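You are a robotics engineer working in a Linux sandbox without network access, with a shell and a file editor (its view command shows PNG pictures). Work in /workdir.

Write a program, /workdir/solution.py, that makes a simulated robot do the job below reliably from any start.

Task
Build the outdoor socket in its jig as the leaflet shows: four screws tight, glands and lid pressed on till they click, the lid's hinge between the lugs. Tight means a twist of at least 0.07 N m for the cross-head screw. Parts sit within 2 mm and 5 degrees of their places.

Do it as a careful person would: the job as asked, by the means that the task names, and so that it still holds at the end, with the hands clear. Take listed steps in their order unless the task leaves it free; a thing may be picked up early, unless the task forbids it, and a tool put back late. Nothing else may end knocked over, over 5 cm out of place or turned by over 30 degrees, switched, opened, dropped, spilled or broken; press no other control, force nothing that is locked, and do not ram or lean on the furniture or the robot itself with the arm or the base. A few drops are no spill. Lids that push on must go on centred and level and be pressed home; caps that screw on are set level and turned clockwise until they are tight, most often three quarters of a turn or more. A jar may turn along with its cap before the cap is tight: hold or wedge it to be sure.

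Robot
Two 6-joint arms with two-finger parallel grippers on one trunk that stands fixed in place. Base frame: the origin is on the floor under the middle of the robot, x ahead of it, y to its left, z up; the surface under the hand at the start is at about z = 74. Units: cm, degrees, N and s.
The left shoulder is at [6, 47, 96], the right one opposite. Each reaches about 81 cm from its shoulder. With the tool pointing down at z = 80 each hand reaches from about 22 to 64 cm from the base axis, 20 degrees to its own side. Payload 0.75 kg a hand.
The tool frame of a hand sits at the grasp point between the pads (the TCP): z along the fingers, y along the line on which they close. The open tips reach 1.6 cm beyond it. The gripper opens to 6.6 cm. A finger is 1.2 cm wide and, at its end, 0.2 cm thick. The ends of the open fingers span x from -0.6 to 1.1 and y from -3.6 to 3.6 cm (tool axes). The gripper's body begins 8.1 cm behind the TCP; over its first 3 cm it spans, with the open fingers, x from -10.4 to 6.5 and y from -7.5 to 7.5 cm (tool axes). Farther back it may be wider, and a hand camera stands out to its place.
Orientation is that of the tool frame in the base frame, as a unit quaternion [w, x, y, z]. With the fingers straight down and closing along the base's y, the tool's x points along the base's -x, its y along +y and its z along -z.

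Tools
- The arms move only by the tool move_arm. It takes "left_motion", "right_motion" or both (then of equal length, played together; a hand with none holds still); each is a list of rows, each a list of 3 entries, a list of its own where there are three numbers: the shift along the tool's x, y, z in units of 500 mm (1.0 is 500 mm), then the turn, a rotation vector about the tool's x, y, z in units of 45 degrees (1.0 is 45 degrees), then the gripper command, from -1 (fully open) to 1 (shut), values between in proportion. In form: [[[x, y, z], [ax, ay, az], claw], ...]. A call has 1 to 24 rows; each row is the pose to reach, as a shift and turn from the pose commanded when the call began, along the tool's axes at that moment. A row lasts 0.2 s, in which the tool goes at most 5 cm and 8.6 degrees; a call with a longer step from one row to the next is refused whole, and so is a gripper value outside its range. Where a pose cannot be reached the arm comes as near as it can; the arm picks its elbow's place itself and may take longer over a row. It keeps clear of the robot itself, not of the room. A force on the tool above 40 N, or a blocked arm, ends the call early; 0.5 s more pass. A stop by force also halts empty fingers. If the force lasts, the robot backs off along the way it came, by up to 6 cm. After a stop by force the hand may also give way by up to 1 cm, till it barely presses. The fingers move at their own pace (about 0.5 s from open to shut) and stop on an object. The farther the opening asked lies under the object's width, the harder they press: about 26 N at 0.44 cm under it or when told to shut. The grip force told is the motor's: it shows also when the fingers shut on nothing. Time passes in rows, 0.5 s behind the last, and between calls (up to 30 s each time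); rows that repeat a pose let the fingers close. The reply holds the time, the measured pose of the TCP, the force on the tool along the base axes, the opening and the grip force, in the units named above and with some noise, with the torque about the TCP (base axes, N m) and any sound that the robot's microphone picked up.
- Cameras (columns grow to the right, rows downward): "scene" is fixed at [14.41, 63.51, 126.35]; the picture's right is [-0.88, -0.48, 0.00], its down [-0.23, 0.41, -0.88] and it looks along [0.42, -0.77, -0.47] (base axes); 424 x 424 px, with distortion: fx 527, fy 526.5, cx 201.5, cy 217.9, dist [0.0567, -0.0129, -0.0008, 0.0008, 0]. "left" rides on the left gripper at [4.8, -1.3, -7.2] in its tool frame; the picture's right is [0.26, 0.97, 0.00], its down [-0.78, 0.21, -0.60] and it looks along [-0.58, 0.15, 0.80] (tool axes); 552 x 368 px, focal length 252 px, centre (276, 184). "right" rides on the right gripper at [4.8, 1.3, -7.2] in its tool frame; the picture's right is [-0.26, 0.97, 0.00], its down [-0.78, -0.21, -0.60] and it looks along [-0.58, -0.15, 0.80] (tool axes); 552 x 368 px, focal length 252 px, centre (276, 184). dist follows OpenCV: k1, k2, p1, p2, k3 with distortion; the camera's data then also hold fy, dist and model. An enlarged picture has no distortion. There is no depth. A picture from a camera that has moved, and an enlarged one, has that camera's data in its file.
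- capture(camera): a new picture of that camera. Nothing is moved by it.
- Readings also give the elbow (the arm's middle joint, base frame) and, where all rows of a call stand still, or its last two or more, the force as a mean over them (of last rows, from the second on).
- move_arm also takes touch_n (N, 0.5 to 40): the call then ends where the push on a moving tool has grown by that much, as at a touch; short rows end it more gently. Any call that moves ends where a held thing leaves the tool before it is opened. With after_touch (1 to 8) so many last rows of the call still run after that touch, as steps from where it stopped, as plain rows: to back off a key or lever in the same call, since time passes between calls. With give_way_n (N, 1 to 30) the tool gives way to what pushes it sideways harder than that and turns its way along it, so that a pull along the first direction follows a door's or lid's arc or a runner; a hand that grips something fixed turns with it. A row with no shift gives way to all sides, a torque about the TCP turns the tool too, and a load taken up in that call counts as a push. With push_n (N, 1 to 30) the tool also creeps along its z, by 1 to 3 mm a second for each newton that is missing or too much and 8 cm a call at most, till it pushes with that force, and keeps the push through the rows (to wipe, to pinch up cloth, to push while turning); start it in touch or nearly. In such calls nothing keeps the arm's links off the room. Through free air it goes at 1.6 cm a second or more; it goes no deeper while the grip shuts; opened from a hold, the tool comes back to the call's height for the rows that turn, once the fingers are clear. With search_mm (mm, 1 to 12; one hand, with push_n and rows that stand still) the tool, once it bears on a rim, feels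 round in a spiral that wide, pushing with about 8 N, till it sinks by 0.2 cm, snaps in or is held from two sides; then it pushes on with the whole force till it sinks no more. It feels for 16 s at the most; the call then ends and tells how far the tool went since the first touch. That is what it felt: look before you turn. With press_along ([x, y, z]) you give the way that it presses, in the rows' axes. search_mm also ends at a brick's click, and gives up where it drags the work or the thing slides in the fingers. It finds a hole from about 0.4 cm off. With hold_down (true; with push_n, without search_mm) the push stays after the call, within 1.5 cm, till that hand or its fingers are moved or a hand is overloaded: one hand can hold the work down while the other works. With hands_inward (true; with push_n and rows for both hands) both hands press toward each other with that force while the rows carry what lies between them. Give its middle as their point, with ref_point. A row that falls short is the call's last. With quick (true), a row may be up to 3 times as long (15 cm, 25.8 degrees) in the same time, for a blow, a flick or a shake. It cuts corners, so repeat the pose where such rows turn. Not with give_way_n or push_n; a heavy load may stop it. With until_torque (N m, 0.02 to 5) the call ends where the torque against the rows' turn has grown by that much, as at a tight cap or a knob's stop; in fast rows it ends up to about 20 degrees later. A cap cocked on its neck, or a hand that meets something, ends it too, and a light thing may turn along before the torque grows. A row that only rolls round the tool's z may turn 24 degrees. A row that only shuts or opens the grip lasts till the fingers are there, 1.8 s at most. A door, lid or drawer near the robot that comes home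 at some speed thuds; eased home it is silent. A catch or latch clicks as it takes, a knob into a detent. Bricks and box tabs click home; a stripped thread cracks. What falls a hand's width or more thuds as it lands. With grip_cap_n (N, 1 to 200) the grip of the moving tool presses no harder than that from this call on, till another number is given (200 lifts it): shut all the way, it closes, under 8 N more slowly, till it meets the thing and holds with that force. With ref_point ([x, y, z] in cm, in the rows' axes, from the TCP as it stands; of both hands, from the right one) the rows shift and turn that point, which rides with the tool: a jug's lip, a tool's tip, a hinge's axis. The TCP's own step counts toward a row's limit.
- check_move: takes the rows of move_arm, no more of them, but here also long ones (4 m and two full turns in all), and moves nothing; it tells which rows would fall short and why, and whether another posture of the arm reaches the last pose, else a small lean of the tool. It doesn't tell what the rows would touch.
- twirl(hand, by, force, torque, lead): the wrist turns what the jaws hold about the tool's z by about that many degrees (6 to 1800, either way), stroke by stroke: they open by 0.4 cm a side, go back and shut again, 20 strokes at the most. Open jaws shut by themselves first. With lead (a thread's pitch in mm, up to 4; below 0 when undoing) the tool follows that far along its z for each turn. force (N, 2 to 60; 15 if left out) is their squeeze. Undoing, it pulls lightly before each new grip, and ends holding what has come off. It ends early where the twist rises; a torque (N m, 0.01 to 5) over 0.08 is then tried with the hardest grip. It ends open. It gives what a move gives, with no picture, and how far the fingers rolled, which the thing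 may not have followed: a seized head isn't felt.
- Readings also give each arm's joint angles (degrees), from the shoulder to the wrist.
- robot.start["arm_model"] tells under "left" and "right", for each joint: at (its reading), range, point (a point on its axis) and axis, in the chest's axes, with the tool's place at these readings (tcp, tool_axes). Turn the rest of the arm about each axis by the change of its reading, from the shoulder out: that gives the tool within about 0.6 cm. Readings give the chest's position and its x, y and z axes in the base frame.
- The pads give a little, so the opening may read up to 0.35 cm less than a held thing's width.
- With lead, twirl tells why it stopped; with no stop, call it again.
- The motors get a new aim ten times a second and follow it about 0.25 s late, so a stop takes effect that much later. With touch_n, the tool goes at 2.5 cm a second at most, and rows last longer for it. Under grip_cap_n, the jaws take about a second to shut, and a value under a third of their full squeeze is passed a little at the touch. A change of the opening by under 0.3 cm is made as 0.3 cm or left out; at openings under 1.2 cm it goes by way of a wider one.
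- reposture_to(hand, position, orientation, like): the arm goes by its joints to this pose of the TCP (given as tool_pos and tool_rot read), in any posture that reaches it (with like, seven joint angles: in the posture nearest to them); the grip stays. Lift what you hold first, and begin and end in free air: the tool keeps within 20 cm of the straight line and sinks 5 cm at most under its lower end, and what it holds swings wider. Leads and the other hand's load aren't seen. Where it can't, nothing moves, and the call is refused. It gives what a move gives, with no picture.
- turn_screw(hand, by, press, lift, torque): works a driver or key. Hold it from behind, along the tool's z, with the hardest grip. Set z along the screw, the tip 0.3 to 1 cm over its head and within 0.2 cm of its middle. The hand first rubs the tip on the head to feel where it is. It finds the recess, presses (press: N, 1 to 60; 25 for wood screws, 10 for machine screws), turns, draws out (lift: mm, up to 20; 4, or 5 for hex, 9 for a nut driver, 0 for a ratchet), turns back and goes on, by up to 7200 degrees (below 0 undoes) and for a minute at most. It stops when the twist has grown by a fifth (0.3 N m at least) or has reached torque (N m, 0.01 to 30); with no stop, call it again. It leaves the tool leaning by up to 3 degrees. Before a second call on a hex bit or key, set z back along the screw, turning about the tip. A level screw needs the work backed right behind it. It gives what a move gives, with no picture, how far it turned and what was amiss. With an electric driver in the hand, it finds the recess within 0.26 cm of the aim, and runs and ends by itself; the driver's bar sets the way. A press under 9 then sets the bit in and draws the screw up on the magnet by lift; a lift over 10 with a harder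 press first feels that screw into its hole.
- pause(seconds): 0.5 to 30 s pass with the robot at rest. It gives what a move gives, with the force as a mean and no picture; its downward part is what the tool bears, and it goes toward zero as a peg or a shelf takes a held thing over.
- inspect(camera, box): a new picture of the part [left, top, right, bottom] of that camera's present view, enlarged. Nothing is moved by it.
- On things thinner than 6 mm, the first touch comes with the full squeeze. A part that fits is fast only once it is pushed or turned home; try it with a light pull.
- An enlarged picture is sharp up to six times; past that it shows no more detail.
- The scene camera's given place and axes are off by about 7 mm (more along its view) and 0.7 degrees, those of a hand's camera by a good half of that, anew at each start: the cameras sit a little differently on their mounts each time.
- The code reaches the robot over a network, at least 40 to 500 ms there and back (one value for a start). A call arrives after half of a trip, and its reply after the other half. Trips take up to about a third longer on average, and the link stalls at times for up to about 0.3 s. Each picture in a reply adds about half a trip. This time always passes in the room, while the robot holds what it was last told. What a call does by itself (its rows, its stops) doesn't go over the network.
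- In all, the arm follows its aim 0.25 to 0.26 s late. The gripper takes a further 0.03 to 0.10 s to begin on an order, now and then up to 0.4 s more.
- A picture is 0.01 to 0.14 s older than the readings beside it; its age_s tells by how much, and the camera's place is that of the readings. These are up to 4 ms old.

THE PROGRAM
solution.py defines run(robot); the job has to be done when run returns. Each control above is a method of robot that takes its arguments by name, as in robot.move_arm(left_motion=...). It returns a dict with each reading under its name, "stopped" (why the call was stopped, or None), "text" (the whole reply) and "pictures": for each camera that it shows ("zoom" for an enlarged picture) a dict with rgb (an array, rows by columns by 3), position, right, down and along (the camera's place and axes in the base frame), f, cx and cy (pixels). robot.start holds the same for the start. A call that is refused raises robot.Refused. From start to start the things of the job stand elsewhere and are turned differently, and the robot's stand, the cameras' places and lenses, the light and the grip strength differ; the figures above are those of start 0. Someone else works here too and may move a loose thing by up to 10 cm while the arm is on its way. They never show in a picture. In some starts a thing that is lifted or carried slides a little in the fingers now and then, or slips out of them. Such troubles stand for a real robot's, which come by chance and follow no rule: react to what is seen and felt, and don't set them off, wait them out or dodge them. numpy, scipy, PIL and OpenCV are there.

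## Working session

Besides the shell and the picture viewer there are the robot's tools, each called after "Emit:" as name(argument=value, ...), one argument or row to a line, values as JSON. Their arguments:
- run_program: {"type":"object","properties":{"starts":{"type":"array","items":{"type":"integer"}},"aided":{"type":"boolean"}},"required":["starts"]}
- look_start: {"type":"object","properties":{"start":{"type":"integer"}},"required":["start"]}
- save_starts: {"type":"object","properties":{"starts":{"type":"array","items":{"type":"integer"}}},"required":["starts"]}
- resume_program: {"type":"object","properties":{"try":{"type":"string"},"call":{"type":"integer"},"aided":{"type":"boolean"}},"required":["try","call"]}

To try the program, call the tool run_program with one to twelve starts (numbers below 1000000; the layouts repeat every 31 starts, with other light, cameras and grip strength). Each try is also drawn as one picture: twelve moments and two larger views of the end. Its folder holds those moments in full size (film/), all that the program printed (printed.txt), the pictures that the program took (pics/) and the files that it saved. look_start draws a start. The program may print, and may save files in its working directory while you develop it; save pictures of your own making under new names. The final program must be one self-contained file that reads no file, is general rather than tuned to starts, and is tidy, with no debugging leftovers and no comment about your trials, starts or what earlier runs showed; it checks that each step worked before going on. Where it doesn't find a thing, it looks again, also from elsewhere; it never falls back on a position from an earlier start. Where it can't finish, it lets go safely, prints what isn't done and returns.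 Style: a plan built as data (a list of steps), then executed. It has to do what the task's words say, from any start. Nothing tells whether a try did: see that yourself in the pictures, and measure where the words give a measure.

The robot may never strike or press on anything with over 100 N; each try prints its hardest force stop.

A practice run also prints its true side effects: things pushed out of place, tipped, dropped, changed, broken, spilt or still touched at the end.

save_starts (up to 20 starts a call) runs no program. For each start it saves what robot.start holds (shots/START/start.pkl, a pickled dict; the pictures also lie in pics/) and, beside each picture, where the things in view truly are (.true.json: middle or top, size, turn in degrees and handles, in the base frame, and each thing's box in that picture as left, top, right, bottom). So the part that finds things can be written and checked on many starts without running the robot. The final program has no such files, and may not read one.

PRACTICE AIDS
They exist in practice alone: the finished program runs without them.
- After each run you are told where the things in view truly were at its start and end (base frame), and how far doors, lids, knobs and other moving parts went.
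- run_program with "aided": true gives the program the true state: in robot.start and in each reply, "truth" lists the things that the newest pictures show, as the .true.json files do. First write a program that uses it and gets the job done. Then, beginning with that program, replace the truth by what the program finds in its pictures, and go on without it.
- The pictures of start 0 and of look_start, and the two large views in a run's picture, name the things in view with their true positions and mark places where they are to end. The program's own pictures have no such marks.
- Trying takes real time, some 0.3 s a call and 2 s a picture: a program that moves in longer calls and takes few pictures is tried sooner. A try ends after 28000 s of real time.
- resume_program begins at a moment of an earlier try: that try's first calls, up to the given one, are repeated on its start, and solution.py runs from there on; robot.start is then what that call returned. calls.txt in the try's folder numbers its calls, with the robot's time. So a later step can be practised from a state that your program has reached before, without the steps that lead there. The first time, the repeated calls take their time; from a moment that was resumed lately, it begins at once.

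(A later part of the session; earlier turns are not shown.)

```bash
cd /workdir; wc src/*.py; cat src/60_cell.py
```

```text
    96    338   2388 src/10_geom.py
   144    840   6446 src/20_shape.py
   228   1577  11359 src/30_vision.py
   133   1019   7555 src/40_parts.py
   335   2224  17037 src/50_arm.py
   340   2523  18742 src/60_cell.py
   304   2316  18163 src/70_eyes.py
   196   1391  10585 src/80_hands.py
   128    811   6461 src/83_driver.py
   364   1986  17084 src/85_job.py
    21    130    948 src/88_plan.py
    21     78    664 src/90_run.py
  2310  15233 117432 total

# ---------------------------------------------------------------- the bench

LEANS = (0, 8, 15, 22, 29, 36, 44, 52)
SURE = 0.62      # share of its outline that a thing must show


class Thing:
    """Something on the bench.  `height` is that of its origin where it is first found.

    It looks the same again after a turn by `period`; 0 stands for any turn.
    `tumbles` are the turns into the poses in which it may lie after a fall.
    """

    def __init__(self, name, shape, height, colour=None, period=360, tumbles=()):
        self.name, self.shape, self.height = name, shape, height
        self.colour, self.period = colour, period
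        self.radius = norm(shape.points - shape.centre, axis=1).max()
        self.T = self.last_seen = None
        self.fixed = self.fallen = False
        self.pad, self.focus, self.sure = 0.0, shape.points, SURE
        self.hold([])
        self.skin = np.vstack([np.linspace(s.a, s.b, 9).reshape(-1, 3) for s in shape.solids])
        self.spots = self.skin[np.unique((self.skin / min(1.5, self.radius / 2)).round(), axis=0, return_index=True)[1]]
        self.rests = [pose(-np.r_[R[:2] @ shape.centre, (shape.points @ R[2]).min()], R) for R in map(rot, tumbles)]

    @property
    def middle(self):
        return apply(self.T, self.shape.centre)

    @property
    def up(self):
        """The vertical in the thing's own axes."""
        return self.T[2, :3]

    @property
    def tumbled(self):
        return self.up[2] < 0.9

    @property
    def heights(self):
        return apply(self.T, self.shape.points)[:, 2]

    def spun(self, T, angles):
        """The pose T turned about the vertical through the thing's middle."""
        return [T @ pose(self.shape.centre, rot(T[2, :3] * a)) @ pose(-self.shape.centre) for a in angles]

    def facings(self, T, step):
        """The pose T turned about the vertical in all the ways that look different."""
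        return self.spun(T, np.arange(0, (self.period or 1) if abs(T[2, 2]) > 0.9 else 360, step))

    def hold(self, pairs):
        """Notes the things that come with this one, each with its place; it is known by their looks too."""
        self.holds = pairs
        self.look = Shape(self.shape.solids + [s.moved(place) for t, place in pairs for s in t.shape.solids],
                          self.shape.marks + [m.moved(place) for t, place in pairs for m in t.shape.marks])

    def put(self, T):
        """Notes where the thing lies, and with it all that comes with it."""
        self.T = T
        for thing, place in self.holds:
            thing.T = None if T is None else T @ place

    def lose(self, fallen=False):
        self.last_seen, self.fixed = np.r_[self.middle[:2], TABLE + 1], False
        self.fallen |= fallen and bool(self.rests)
        self.put(None)


class Grip:
    """A way to hold a part: the fingers' ends meet it at height z, `ahead` and `aside` of its axis.

    The fingers come with `opening`.  At the seat they let go with `loose`, from `drop` above it.
    In a `rough` grip the part may turn till it is `least` wide.
    """

    def __init__(self, width, opening, z, heading, lean, flipped, ahead, aside, cost):
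        R = pointing(heading, lean) @ rot(Z * 180 * flipped)
        self.T = pose(rot(Z * heading) @ (ahead, aside, z) - R @ TIP, R)
        self.width, self.opening, self.lean, self.flipped = width, opening, lean, flipped
        self.loose, self.drop, self.drop_cost = opening, 0.0, 0.0
        self.least, self.rough = max(width - 0.5, width / 2), False
        self.cost = cost + lean / 60 + 0.12 * ahead


def grips(width, opening, z, headings, leans, aheads=(0,), asides=(0,), plain=0.0, cost=0.0):
    """All of these grips.  `plain` is the further cost of a hand whose camera is on the robot's side."""
    return [Grip(width, opening, z, heading, lean, flipped, ahead, aside, cost + (not flipped) * plain)
            for heading in headings for lean in leans for flipped in (True, False) for ahead in aheads
            for aside in asides if ahead <= lean / 9]


def past(solids, ways):
    """The grips whose fingers keep off these solids of the part while they shut."""
    shape = Shape(solids)
    return [g for g in ways if all(shape.distance(apply(g.T, hand_cloud(opening, 1)[:, :3])).min() > 0.3
                                   for opening in (g.width, (g.width + g.opening) / 2, g.opening))]


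class Part(Thing):
    """A part of the socket.  `seat` is its place in the jig; it comes there along its axis from `lift` away.

    `waist` is the height on its axis about which it may be pinched from any side.
    """

    def __init__(self, name, shape, height, colour, period, tumbles, seat, lift, ways, waist, squeeze=200, gap=0.15):
        super().__init__(name, shape, height, colour, period, tumbles)
        self.seat, self.lift, self.grips, self.waist, self.squeeze, self.gap = seat, lift, ways, waist, squeeze, gap
        self.round = shape in (GLAND, SCREW)
        self.misfit = (0.2, 0.25, 3.0)         # how far it may seem off its seat: across, in height and turned
        self.chance = np.random.default_rng(0)

    def alike(self, T):
        """The poses that are as good as T."""
        return [T @ turned(Z * a) for a in np.arange(0, 360, 7.5 if self.round else self.period)]

    def ease(self, play, drops=(0.0,), gap=0.12, cost=0.0):
        """Has the fingers open by no more than `play` at the seat, and stop where they are still `gap` off the box."""
        for grip in self.grips:
            grip.loose = grip.width + play
            cloud = apply(grip.T, np.vstack([hand_cloud(w, 1)[:, :3] for w in (grip.width, grip.loose)]))
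            grip.drop = next((d for d in drops if BOX.distance(apply(self.seat, cloud + Z * d)).min() > gap), drops[-1])
            grip.drop_cost = cost * (grip.drop ** 2 - drops[0] ** 2)

    def pinches(self):
        """Grips on whatever stands out most as the part lies now.  They only serve to move it."""
        if self.waist is None:
            return []
        axis = min(self.T[:3, :3].T, key=lambda a: abs(a[2]))
        frame = inv(self.T) @ flat(*apply(self.T, Z * self.waist), math.degrees(math.atan2(axis[1], axis[0])))
        points, found = apply(inv(frame), self.skin), []
        for lean, flipped in itertools.product(LEANS[::2] + LEANS[-1:], (True, False)):
            z, ahead, sides = max(points[:, 2].min() + 0.1 + lean / 130, -0.15), min(lean / 80, 0.4), []
            for heading in range(0, 360, 15):
                x, y, depth = apply(inv(Grip(0, 0, z, heading, lean, flipped, ahead, 0, 0).T), points).T
                back = TIP[2] - depth
                caught = (back > -0.08) & (x > -0.25 - 0.36 * back) & (x < 1.0 + 0.205 * back)
                sides.append([(y * s * (-1) ** flipped - 0.1 * np.maximum(back, 0))[caught].max() for s in (1, -1)])
            widths = np.sum(sides, 1)
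            for k in np.nonzero(widths < OPEN - 0.22)[0]:
                grip = Grip(widths[k], min(widths[k] + 1.2, OPEN), z, 15 * k, lean, flipped, ahead, (sides[k][0] - sides[k][1]) / 2, 1)
                grip.T = frame @ grip.T
                grip.rough = bool(k % 6 or widths[k] > min(widths[k - 1], widths[k + 1]) + 0.05)
                if grip.rough or self.round:
                    grip.least = max(widths.min() - 1.5, 0.3)
                    grip.cost += grip.rough + 0.7 * (widths[k] - widths.min())
                grip.cost += 4 * max(widths[k] - 6, 0) + self.chance.uniform(0, 0.5)    # so that another one gets its turn if this one fails
                found.append(grip)
        return found


@functools.lru_cache(maxsize=32)
def hand_cloud(opening, sign):
    """Balls (x, y, z, radius) that cover the gripper, in the tool's frame."""
    balls = []
    for back in np.r_[0:4.6:0.3, 5, 5.8, 7]:
        xs = np.linspace(max(-0.11 - 0.36 * back, -2.8), 0.86 + 0.205 * back + 0.8 * (back > 4.6), 3)
        ys = np.linspace(min(0.1 * back, 0.6), min(0.23 + 0.432 * back, 2.7), 2 + (back > 1.5))
        balls += [(x, s * (opening / 2 + y), 1.6 - back, 0) for x in xs for s in (-1, 1) for y in ys]
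    balls += [(x, y, z, 0.8) for x in (-1.6, 2.4) for y in np.linspace(-7, 7, 11) for z in (-7.4, -8.8)]
    balls += [(x, y, z, 1.0) for x, z in ((-6, -8.9), (-7.9, -8.9), (-9.7, -8.9), (-10.6, -10.6), (-10, -12.8), (-7, -12.8))
              for y in (-2, 0, 2)]
    balls += [(-1, 0, z, 4.2) for z in (-11.5, -14.5, -17.5, -20)] + [(5, 1.3 * sign, -7.7, 2.0)]
    return np.array(balls)


class Bench:
    """The two arms among the things, and how they get about without touching any."""

    def __init__(self, robot):
        self.robot = robot
        self.left, self.right = self.arms = Arm(robot, 'left'), Arm(robot, 'right')
        sides, around = (0, 90, 180, 270), range(0, 360, 10)
        faces = [0 * X, 90 * X, 90 * Y, 180 * X]
        self.jig = Thing('jig', JIG, PLATE, 'dark', 90)
        self.stand = Thing('stand', STAND, TABLE + 1.3, 'brown')
        self.driver = Thing('electric driver', DRIVER, TABLE + 0.6, 'blue')
        self.driver.pad, self.driver.focus = 0.4, DRIVER.points[DRIVER.points[:, 2] < 12]
        self.block = Thing('tool block', BLOCK, TABLE + 7)
        self.bore = Thing('hole in the tool block', BORE, TABLE + 7, period=0)
        self.hole = Thing('screw hole', SCREW_HOLE, PLATE + FLANGE, period=0)
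        self.rest = Thing('gasket rest', REST, TABLE + 1.3)
        self.rest.pad = 0.15
        self.box = Part('box', BOX, TABLE, 'white', 180, faces, np.eye(4), 7.2,
                        grips(6.0, OPEN, 3.9, sides, LEANS, (0, 0.8), plain=0.6) +
                        grips(6.0, OPEN, 4.3, sides, (29, 33, 36, 40), (0.8, 1.2), plain=0.6, cost=0.5), 3.8, gap=0.1)
        self.strip = Part('terminal strip', STRIP, TABLE, 'white', 180, faces, pose(Z * 0.3), 6.5,
                          grips(1.5, 2.8, 1.17, (0, 180), LEANS + (12, 18, 25), (0, 0.7, 1.0, 1.3), plain=0.3) +
                          grips(3.4, 4.6, 0.6, (90, 270), LEANS), 0.9, gap=0.0)
        nut = [g for z, cost in ((0.6, 0), (0.72, 0.6), (0.84, 1.6))
               for g in grips(2.28, 3.0, z, (0,), (30, 37, 44, 51, 58, 64), (0.13,), cost=cost)]
        self.glands = [Part(side + ' gland', GLAND, TABLE + 1.3, 'white', 60, faces[:2] + faces[3:],
                            pose((0, 3 * s, GLAND_HEIGHT), rot(X * -90 * s)), 2.2, nut, 0.6, gap=0.05)
                       for side, s in (('right', -1), ('left', 1))]
        self.gasket = Part('gasket', GASKET, TABLE + 1.3, 'dark', 90, faces[:1], pose(Z * BOX_HEIGHT), 2.5,
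                           grips(0.42, 1.5, -0.15, sides, LEANS, asides=(-2.8, 2.8), plain=0.3), None, 10)
        self.insert = Part('insert', INSERT, TABLE + 2.9, 'blue', 360, [0 * X, 71 * X, -71 * X, 71 * Y, -71 * Y, 180 * X],
                           pose(Z * (BOX_HEIGHT + 0.2)), 4.8,
                           past(INSERT.solids[-2:], grips(4.62, 5.8, 0.75, around, LEANS, plain=0.3)), 1.0)
        self.lid = Part('lid', LID, TABLE, 'blue', 360, faces[::3], pose(Z * FLANGE), 3.0,
                        past(LID.solids[1:], grips(5.3, OPEN, 0.35, around, LEANS, plain=0.3)), 0.55, gap=0.0)
        head = [g for z, cost in ((-0.4, 0), (-0.3, 0.8)) for g in grips(0.9, 1.6, z, (0,), LEANS[1:], cost=cost) if not g.flipped]
        self.screws = [Part('screw %d' % (k + 1), SCREW, TABLE + 2.2, 'white', 0, [82.4 * X, 180 * X],
                            pose((HOLE * sx, HOLE * sy, FLANGE + 0.8)), 2.6, head, -0.3, 12, gap=0.02)
                       for k, (sx, sy) in enumerate([(1, 1), (1, -1), (-1, 1), (-1, -1)])]
        self.strip.ease(0.45, np.arange(0.65, 4, 0.05), 0.1, cost=2)
        self.gasket.ease(1.0, np.arange(0.2, 1, 0.05), cost=8)
        self.glands[0].ease(0.35)
        self.screws[0].ease(0.4, (0.4,))
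        self.hole.sure, self.strip.misfit, self.lid.misfit = 0.55, (0.25, 0.2, 4), (0.25, 0.4, 9)
        for screw in self.screws:
            screw.sure, screw.misfit = 0.4, (0.25, 0.3, 20)
        self.stand.hold([(t, pose(p)) for t, p in zip(self.glands + self.screws, GLAND_PLACES + SCREW_PLACES)])
        self.driver.hold([(self.block, pose(Z * BORE_DEPTH))])
        self.bore.holds = [(self.block, np.eye(4))]
        self.gasket.hold([(self.rest, np.eye(4))])
        self.things = [self.jig, self.stand, self.driver, self.box, self.insert, self.lid, self.gasket, self.strip,
                       *self.glands, *self.screws, self.block, self.rest]

    def other(self, arm):
        return self.left if arm is self.right else self.right

    def placed(self, *but):
        """The things that are known to lie somewhere."""
        return [t for t in self.things if t.T is not None and t not in but and all(t is not arm.held for arm in self.arms)]

    @staticmethod
    def balls(arm, q, opening, carried=True):
        T, (_, _, elbow, wrist, _, _), _ = arm.true_links(q)
        cloud = hand_cloud(round(opening, 1), arm.sign)
        parts = [np.c_[apply(T, cloud[:, :3]), cloud[:, 3]], np.c_[np.linspace(wrist, elbow, 7)[1:], np.full(6, 4.5)]]
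        if carried and arm.held:
            parts.append(np.c_[apply(T @ arm.grip, arm.held.spots), np.full(len(arm.held.spots), 0.3)])
        return np.vstack(parts)

    @staticmethod
    def room(balls, obstacles, tips=True):
        """The least gap between the balls and the table, the back of the bench, the trunk or an obstacle."""
        P, r = balls[:, :3], balls[:, 3]
        low = P[:, 2] - TABLE - r + (not tips) * (r == 0) * 5
        back, trunk = BACK + 0.3 * (P[:, 2] - TABLE) - P[:, 0] - r, (P[:, ::2] - TRUNK).max(1) - r
        gap = min(low.min(), back.min(), trunk.min(), 5.0)
        for thing in obstacles:
            near = norm(P - thing.middle, axis=1) < thing.radius + thing.pad + r + max(gap, 0)
            if near.any():
                gap = min(gap, (thing.shape.distance(apply(inv(thing.T), P[near])) - r[near]).min() - thing.pad)
        return gap

    def crowding(self, arm, path, margin, limit):
        """By how much the arm comes nearer to anything than `margin` (less at both ends); counted up to `limit`."""
        obstacles = self.placed()
        other = self.other(arm)
        theirs = cKDTree(self.balls(other, other.q, other.width)[:, :3])

        def gap(q):
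            balls = self.balls(arm, q, arm.width)
            return min(self.room(balls, obstacles), (theirs.query(balls[::4, :3])[0] - balls[::4, 3]).min() - 6)

        ends = [(q, gap(q)) for q in (path[0], path[-1])]
        worst = 0.0
        for q in path[1:-1:3] + path[2:-1:3] + path[3:-1:3]:
            worst = max(worst, min([margin] + [g - 0.25 + 0.08 * np.abs(q - end).max() for end, g in ends]) - gap(q))
            if worst > limit:
                break
        return worst

    @staticmethod
    def leg(start, end):
        """Joint angles from one posture to another.  The forearm does not roll while the wrist is nearly straight."""
        count = int(np.abs((end - start) * (1, 1, 0.7, 0.4, 0.4, 0.3)).max() / 1.6) + 1
        path = np.linspace(start, end, count + 1)[1:]
        share = np.cumsum(np.clip(np.abs(path[:, 4]) - 12, 0.01, 12))
        path[:, 3::2] = start[3::2] + np.outer(share / share[-1], (end - start)[3::2])
        return list(path)

    def paths(self, arm, goal, margin):
        """Paths of joint angles to a posture: those with room to spare, and after them the least narrow ones."""
        narrow, limit = [], 0.5
        for route in self.routes(arm, goal):
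            if any(q is None for q in route):
                continue
            path = [arm.q]
            for q in route:
                path += self.leg(path[-1], q)
            lack = self.crowding(arm, path, margin, limit)
            if lack == 0:
                yield path
            elif lack < limit:
                narrow, limit = [path] + narrow, lack
        yield from narrow

    def exits(self, arm, q):
        """Postures a short straight way off this one, first those that have most room on the way."""
        T, obstacles, found = arm.tool(q), self.placed(), []
        for way in [-T[:3, 2], *unit(np.array([w for w in itertools.product((0, -1, 1), (0, -1, 1), (1, 0)) if any(w)]))]:
            stops = [arm.solve(pose(way * d) @ T, q) for d in (0.6, 1.2, 2.5, 4)]
            if all(p is not None and np.abs(p - q).max() < 45 for p in stops):
                gaps = [min(self.room(self.balls(arm, p, arm.width), obstacles), 2.5) for p in stops]
                found.append((np.dot(gaps, (4, 2, 1, 1)) + 0.3 * way[2], stops[-1]))
        return [p for _, p in sorted(found, key=lambda f: -f[0])] or [q]

    def routes(self, arm, goal):
        """Ways to a posture, the plainest first: each is a list of postures to pass."""
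        def raised(q, reach):
            T = arm.tool(q)
            inward = unit((arm.shoulder - T[:3, 3]) * (1, 1, 0))
            return arm.solve(pose((Z * draw.uniform(0, 1) + inward * draw.uniform(0, 0.7)) * reach) @ T, q)

        yield [goal]
        ends, draw = [self.exits(arm, q) for q in (arm.q, goal)], np.random.default_rng(0)
        yield [ends[0][0], ends[1][0], goal]
        for k in range(400):
            first, last = (exits[min(draw.geometric(0.5), len(exits)) - 1] for exits in ends)
            middle = [raised(q, min(4 + k / 3, 22)) for q in (first, last)]
            if k > 50 and k % 2:
                via = (first + last) / 2 + draw.normal(size=6) * (15, 15, 15, 35, 25, 35) - (0, 18, 0, 0, 0, 0)
                middle.insert(1, np.clip(via, JOINT_LOW + 5, JOINT_HIGH - 5))
            yield [first, *middle, last, goal]

    def travel(self, arm, T, *onward, margin=2.0):
        """Takes the hand through free air to a posture, or to a pose from which it can go `onward` to others."""
        way = [T] if np.ndim(T) == 1 else arm.through([T, *onward])
        if way is None:
            raise Trouble('the %s arm does not reach where it should' % arm.side)
        goal = way[0]
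        other = self.other(arm)
        if norm(np.linspace(arm.T, arm.tool(goal), 6)[1:, :3, 3] - other.T[:3, 3], axis=1).min() < 32 and not other.held:
            self.park(other)
        for path in itertools.islice(self.paths(arm, goal, margin), 12):
            if arm.allowed(path[1:]):
                stopped = arm.follow(path[1:2] + path[2:-3:2] + path[max(len(path) - 3, 2):], rest=2)
                if stopped:
                    raise Trouble('the %s arm was stopped on its way: %s' % (arm.side, stopped))
                return
        raise Trouble('there is no free way for the %s arm' % arm.side)

    def park(self, arm):
        T = pose((28, -30 * arm.sign, 106), pointing(20 * arm.sign, 5))
        if norm(arm.off(T)) > 4:
            self.travel(arm, T)
```

```bash
cd /workdir; cat src/85_job.py
```

```text
# ---------------------------------------------------------------- the job

SEEKING = np.vstack([[0, 0], ring(0.18, 5)[[0, 2, 4, 1, 3]], ring(0.35, 7)[[0, 3, 6, 2, 5, 1, 4]]])    # strokes across a hole
# Places along the foot of the terminal strip where it may be pushed, each with the direction that it faces.
SHOVES = [(s * np.array(p), s * out) for s in (-1, 1)
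          for p, out in (((1.7, 0, 0), X), ((-1.1, 0.8, 0), Y), ((0, 0.8, 0), Y), ((1.1, 0.8, 0), Y))]


class Job(Driving):
    """The steps of the leaflet."""

    errand = None
    retried = False

    def calibrate_cameras(self):
        for arm in self.arms:
            self.calibrate(arm)

    def calibrate_arms(self):
        """Finds the jig and looks at it from several places."""
        self.search([self.jig])
        for side, position, heading, lean in LOOKOUTS:
            arm, T = getattr(self, side), pose(position, pointing(heading, lean))
            if self.in_view(arm, self.jig, T) > 0.7 and blur(arm.doubt(self.jig.T, arm.solve(T))) > 0.2:
                self.travel(arm, T)
                self.locate(arm, self.jig)

    def survey(self):
        self.search(self.things[:8])

    def fetch(self, part, aside=False):
        """Gets a part into a hand that can seat it, and gives that arm, the grip and the seat.  Or only puts it aside."""
        self.stow_driver()
        arm = self.holder(part)
        self.retried = bool(arm) and not self.retried
        if arm:
            self.travel(arm, arm.lifted)
            self.regard(arm, 0.3, 4)
            if not self.retried:
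                self.put_down(arm)
        for _ in range(14):
            if not self.holder(part):
                self.search([self.carrier(part)])
                self.errand = self.plan(part, aside)
                if not self.errand:
                    self.make_way(part)
                    continue
                if not self.pick(self.errand[0], part, self.errand[1]):
                    continue
            arm, grip, goal, last = self.errand
            if not last:
                self.set_down(arm, grip, goal)
            if last or aside:
                return arm, grip, goal
        raise Trouble('could not get hold of the ' + part.name)

    def make_way(self, part):
        """Puts aside what keeps the hands from a part or its seat, or else rakes the part out to where they reach it."""
        for other in (self.strip, self.gasket, self.insert, self.lid):
            if other is not part and other.T is not None and not other.fixed:
                T, other.T = other.T, None
                helps = self.plan(part)
                other.T = T
                if helps and self.plan(other, True):
                    self.fetch(other, True)
                    return
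        if self.carrier(part) is not part or not self.choices(part, part.grips, part.alike(self.jig.T @ part.seat), True):
            raise Trouble('there is no way to bring the %s to its place' % part.name)
        self.rake(part)
        self.stow_driver()

    def sight_jig(self, arm, goal):
        """Unless the arm is known well in that posture, corrects it from one nearby where the held part hides little of the jig."""
        def merit(T):
            q = arm.solve(T, goal, spare=1)
            if q is None or self.room(self.balls(arm, q, arm.width), self.placed()) < 1.5:
                return -np.inf
            return min(self.in_view(arm, self.jig, T), 0.6) - 0.006 * arm.apart(q, goal)

        views = [pose(shift) @ arm.tool(goal) for shift in itertools.product((-8, -4, -2, 0, 2, 4), range(-8, 9, 4), (0, 3, 7))]
        for T in sorted(views, key=merit, reverse=True)[:4]:
            print('  doubt %.2f' % blur(arm.doubt(self.jig.T, goal)))  # DEV
            if blur(arm.doubt(self.jig.T, goal)) > 0.16 and merit(T) > -np.inf:
                self.travel(arm, arm.solve(T, goal))
                if not self.locate(arm, self.jig):
                    arm.forget()

    def line_up(self, arm, seat, height, reference, within=0.08):
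        """Brings the held part to rest on the axis of its seat, that far from it."""
        part, way, place = arm.held, -seat[:3, 2], inv(reference.T) @ seat
        for attempt in range(6):
            self.regard(arm)
            if not self.locate(arm, reference) and blur(arm.doubt(seat)) > 0.2:
                raise Trouble('the %s does not show' % reference.name)
            T, point = reference.T @ place @ pose(Z * height) @ inv(arm.grip), apply(arm.grip, Z * part.shape.low[2])
            off = arm.off(T, point)
            print('  line up', off.round(2), rotvec(arm.T @ inv(T)).round(1))  # DEV
            if arm.near(T, way, point, within * 1.2 + attempt ** 2 / 100, 0.25) and norm(rotvec(arm.T @ inv(T))) < 1.2 + attempt / 5:
                return T, point
            arm.settle(T, way, point, within * (1 + attempt / 4))
        raise Trouble('the %s cannot be lined up' % part.name)

    def bring(self, part):
        """Fetches a part and holds it before its seat."""
        arm, grip, seat = self.fetch(part)
        poses = [seat @ pose(Z * height) @ inv(arm.grip) for height in (part.lift, grip.drop)]
        way = arm.through(poses)
        if way is not None:
            self.sight_jig(arm, way[0])
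        self.travel(arm, *poses)
        return arm, grip, seat

    def leave(self, arm, grip, seat, away=4.0):
        """Lets go of a part at its seat and backs off."""
        part = self.release(arm, grip.loose)
        part.T, part.fixed = seat, True
        arm.go(pose(seat[:3, 2] * away) @ arm.T, step=0.6, rest=2)
        arm.jaws(OPEN)

    def sits(self, arm, part, seat):
        """Looks whether a part lies in its seat, and notes where it is.  None if it does not show."""
        if not self.locate(arm, self.jig):
            return None
        pic = self.snap(arm, apply(part.T, part.shape.points), 1.0)
        reach, prior = (0.6, spread(0.3, 0.3, 6, 4)) if part.period else (0.2, spread(0.3, 0.02, 4, 4))
        fit = self.match(arm, pic, part, [part.T], reach, prior)
        if fit.score < min(part.sure, 0.55) or fit.count < 60:
            return None
        seen = arm.T @ arm.camera @ fit.T
        off = untwist(inv(seat) @ seen)
        print('  misfit', part.name, off)  # DEV
        part.fixed = all(np.less([norm(off[:2]), abs(off[2]), norm(off[3:])], part.misfit))
        part.T = seat if part.fixed else seen
        return part.fixed

    def verify(self, arm, part):
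        """Makes sure that a part lies in its seat; in doubt, from other sides too.  The strip need only be near it."""
        seat, seen = part.T, False
        for arm, q in [(arm, None), *self.viewpoints(part.middle, 18)]:
            if q is not None:
                self.travel(arm, q)
            seen |= self.sits(arm, part, seat) is not None
            if seen and (part.fixed or part is self.strip):
                return
        if not seen:
            part.lose(fallen=True)
        raise Trouble('the %s does not sit right' % part.name)

    def build_in(self, part):
        """From now on the jig is known by the looks of this part too."""
        self.jig.hold(self.jig.holds + [(part, inv(self.jig.T) @ part.T)])

    @staticmethod
    def work_in(arm, seat, point, depth, step=0.2):
        """Brings the held part along its seat's axis to `depth` of it, wriggling it where it catches."""
        T, way, arm.heard = seat @ inv(arm.grip), -seat[:3, 2], ''
        for _ in range(3):
            short = arm.feel(T, way, 0.3, point, 4, step)
            aim = max(short - 0.6, 0)
            if short > depth and not arm.wriggle(pose(-way * aim) @ T, way, point, SEEKING @ seat[:3, :2].T, max(depth - aim, 0.3), 3):
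                break
            if -arm.off(T, point) @ way < depth:
                return
        arm.go(pose(-way * arm.held.lift) @ T, step=0.4)
        raise Trouble('the %s does not go in' % arm.held.name)

    def press_home(self, arm, way, point, forces):
        """Pushes ever harder till there is a click."""
        T = arm.T
        for force in forces:
            arm.push([way * force * k for k in (0.7, 0.85, 1)], point, T)
            print('   press', force, arm.off(T, point).round(2), arm.force.round(1))  # DEV
            if 'snap' in arm.heard:
                break
        arm.push([way * force * k for k in (0.6, 0.3, 0)], point, arm.T)
        return 'snap' in arm.heard

    def poke(self, arm, spot):
        """Presses down on a spot under the hand with the shut fingers till there is a click."""
        point = min((TIP + X * x for x in (-0.48, 0.48)), key=lambda p: apply(arm.T, p)[2])
        T = pose(spot - apply(arm.T, point)) @ arm.T
        arm.jaws(0)
        arm.settle(pose(Z * 0.9) @ T, point=point, within=0.15)
        arm.feel(T, -Z, 0.3, point)
        clicked = self.press_home(arm, -Z, point, (10, 15, 20, 25, 30, 34))
        arm.go(pose(Z * 4) @ T, step=0.6, rest=2)
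        arm.jaws(OPEN)
        return clicked

    def seat_box(self):
        arm, grip, seat = self.bring(self.box)
        _, point = self.line_up(arm, seat, 5.9, self.jig, 0.1)
        self.work_in(arm, seat, point, 0.4, step=0.4)
        self.leave(arm, grip, seat)
        self.verify(arm, self.box)
        self.build_in(self.box)

    def lay_strip(self):
        """Lets the strip go over its pocket: lower down the fingers have no room to open."""
        arm, grip, seat = self.bring(self.strip)
        self.line_up(arm, seat, 4.0, self.jig, 0.12)
        self.line_up(arm, seat, grip.drop, self.jig, 0.04)
        self.leave(arm, grip, seat, 5.0)
        self.verify(arm, self.strip)

    def nudge_strip(self):
        """If the strip has caught on the rim of its pocket, pushes it with the driver's bit till it drops in."""
        def tool(tip, z):
            return pose(apply(seat, np.r_[np.clip(tip[:2], -2.25, 2.25), z]), upright) @ inv(arm.grip)

        strip = self.strip
        if strip.fixed:
            return
        seat = min(strip.alike(self.jig.T @ strip.seat), key=lambda T: norm(rotvec(inv(T) @ strip.T)))
        arm = self.holder(self.driver) or self.take_driver()
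        upright, _ = self.stance(arm, seat[:3, 3])
        self.travel(arm, tool(X, 7.5))
        for k in range(16):
            self.regard(arm)
            if self.sits(arm, strip, seat):
                break
            now = inv(seat) @ strip.T
            spot, out = max(SHOVES, key=lambda s: (apply(now, s[0]) - s[0]) @ (s[1] * (1, 1.6, 0) + 0.5 * Z))
            over = max((apply(now, spot) - spot) @ out, 0)
            touch = apply(now, spot + Z) + 0.28 * out
            start, end = touch + 0.3 * out, touch - (over + 0.06 + 0.01 * k) * out
            print('  shove', spot, 'over %.2f' % over, start.round(2), end.round(2))  # DEV
            tip = arm.grip[:3, 3]
            arm.go(tool(start, 3.2), rest=2)
            arm.settle(tool(start, 2.3), point=tip, within=0.1)
            arm.go(tool(start, 0.75), step=0.3, rest=2)
            print('   down', arm.off(tool(start, 0.75), tip).round(2), arm.force)  # DEV
            arm.go(tool(end, 0.75), step=0.08, rest=2)
            print('   end', arm.off(tool(end, 0.75), tip).round(2), arm.force)  # DEV
            arm.go(tool(start, 0.9), step=0.2)
            arm.go(tool(start, 3.2), step=0.5, rest=2)
        arm.go(tool(X, 3.2))
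        arm.go(tool(X, 7.5), rest=2)
        if not strip.fixed:
            raise Trouble('the terminal strip does not drop into its pocket')

    def seat_gland(self, number):
        gland = self.glands[number]
        arm, grip, seat = self.bring(gland)
        _, point = self.line_up(arm, seat, 1.2, self.jig, 0.06)
        self.work_in(arm, seat, point, 0.6)
        if not self.press_home(arm, -seat[:3, 2], point, (10, 14, 18, 22, 26)):
            arm.go(seat @ pose(Z * gland.lift) @ inv(arm.grip), step=0.4)
            raise Trouble('the %s did not click' % gland.name)
        self.leave(arm, grip, seat, gland.lift)

    def seat_gasket(self):
        arm, grip, seat = self.bring(self.gasket)
        self.line_up(arm, seat, 1.3, self.jig, 0.12)
        self.line_up(arm, seat, grip.drop, self.jig, 0.06)
        self.leave(arm, grip, seat)
        self.verify(arm, self.gasket)
        self.build_in(self.gasket)

    def seat_insert(self):
        arm, grip, seat = self.bring(self.insert)
        self.line_up(arm, seat, 3.5, self.jig, 0.2)
        _, point = self.line_up(arm, seat, 1.0, self.jig, 0.05)
        self.work_in(arm, seat, point, 0.9)
        self.leave(arm, grip, seat)
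        self.verify(arm, self.insert)
        self.build_in(self.insert)

    def seat_screw(self, number):
        screw = self.screws[number]
        arm, grip, seat = self.bring(screw)
        self.hole.T = pose(seat[:3, 3] - Z * 0.8)
        self.locate(arm, self.jig)
        self.locate(arm, self.hole, 0.15)
        for k in range(10):
            aim = self.hole.T[:3, 3] + np.r_[0.35 * SEEKING[max(k - 2, 0)], 0.8]
            above, point = self.line_up(arm, pose(aim, seat), 1.5, self.hole, 0.04)
            T = pose(-Z * 1.5) @ above
            short = arm.feel(T, -Z, 0.0, point, force=2.0, step=0.25)
            if short < 0.38 or short < 0.9 and arm.wriggle(T, -Z, point, at_height(0.8 * SEEKING[:6], 0), 0.3, 2):
                break
            arm.go(pose(Z * 0.3) @ above, step=0.4)
        else:
            raise Trouble('%s does not go into its hole' % screw.name)
        self.leave(arm, grip, seat)
        self.verify(arm, screw)

    def drive(self, number):
        """Runs a screw in till the driver's clutch clicks."""
        screw = self.screws[number]
        arm = self.holder(self.driver) or self.take_driver()
        hole = apply(self.jig.T, screw.seat[:3, 3])
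        head, _ = self.stance(arm, hole)
        self.travel(arm, pose(Z * 2) @ head @ inv(arm.grip))
        if self.locate(arm, self.jig) and self.locate(arm, screw, 0.2):
            head[:2, 3] += np.clip(screw.T[:3, 3] - hole, -0.08, 0.08)[:2]
        _, tip = self.line_up(arm, head, 0.6, self.jig, 0.15)
        T = head @ inv(arm.grip)
        for _ in range(4):
            arm.settle(pose(-Z * 0.1) @ T, point=tip, within=0.08, depth=0.15)
            arm.feel(T, -Z, 1.0, tip, force=1.5)
            if arm.near(T, Z, tip, 0.2, 1.0):
                break
        arm.heard, forces = '', np.linspace(2, 12, 5)
        for _ in range(8):
            arm.push([-Z * force for force in forces], tip, pose(Z * arm.off(T, tip)[2]) @ T, rest=10)
            forces = [12]
            if 'click' in arm.heard:
                break
        sunk = arm.near(pose(-Z * 0.8) @ T, Z, tip, 0.3, 0.25)
        print('   drive', arm.off(T, tip), arm.force)  # DEV
        arm.push([-Z * 6, -Z * 2], tip)
        unwound = arm.T @ arm.grip @ turned(Z * 3) @ inv(arm.grip)
        arm.go(unwound, step=0.3, rest=2)
        arm.go(pose(Z * 1.8) @ unwound, step=0.25, rest=2)
        if 'click' not in arm.heard or not sunk:
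            raise Trouble('%s did not run in tight' % screw.name)
        screw.T = pose(hole - Z * 0.43)

    def stow_driver(self):
        arm = self.holder(self.driver)
        if not arm:
            return
        self.bore.T = self.block.T
        mouth, _ = self.stance(arm, self.bore.T[:3, 3], -Z * BORE_DEPTH, yaw_of(self.block.T) + np.arange(-15, 16, 3))
        self.travel(arm, pose(Z * 2.5) @ mouth @ inv(arm.grip))
        if not self.locate(arm, self.bore, 1.2):
            raise Trouble('the hole in the tool block does not show')
        above, tip = self.line_up(arm, pose(self.bore.T[:3, 3], mouth), 0.8, self.bore, 0.12)
        if arm.feel(pose(-Z * (0.8 + BORE_DEPTH)) @ above, -Z, 0.8, tip, force=3.5, step=0.4) > 1:
            arm.go(above, step=0.5)
            raise Trouble('the driver does not go into the tool block')
        arm.sag -= arm.give(arm.q, -Z * DRIVER_WEIGHT, TIP)
        arm.push([np.zeros(3)])
        self.release(arm, OPEN)
        self.driver.T = pose(self.bore.T[:3, 3] - Z * BORE_DEPTH, levelled(self.driver.T))
        self.driver.hold([(self.block, inv(self.driver.T) @ self.block.T)])
        arm.go(arm.T @ pose(-Z * 7), rest=2)

    def seat_lid(self):
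        arm, grip, seat = self.bring(self.lid)
        self.line_up(arm, seat, 1.8, self.jig, 0.15)
        _, point = self.line_up(arm, seat, 0.9, self.jig, 0.05)
        self.work_in(arm, seat, point, 0.37)
        self.leave(arm, grip, seat)
        if 'snap' not in arm.heard and not self.poke(arm, apply(seat, Z * 0.95)):
            self.lid.fixed = False
            raise Trouble('the lid did not click')
        self.verify(arm, self.lid)

    def clear_hands(self):
        for arm in self.arms:
            self.park(arm)

    def give_up(self):
        """Puts down what the hands hold and takes them clear."""
        for arm in self.arms:
            with contextlib.suppress(Trouble, self.robot.Refused):
                if arm.held is self.driver:
                    self.stow_driver()
                elif arm.held:
                    self.put_down(arm)
                self.park(arm)
```

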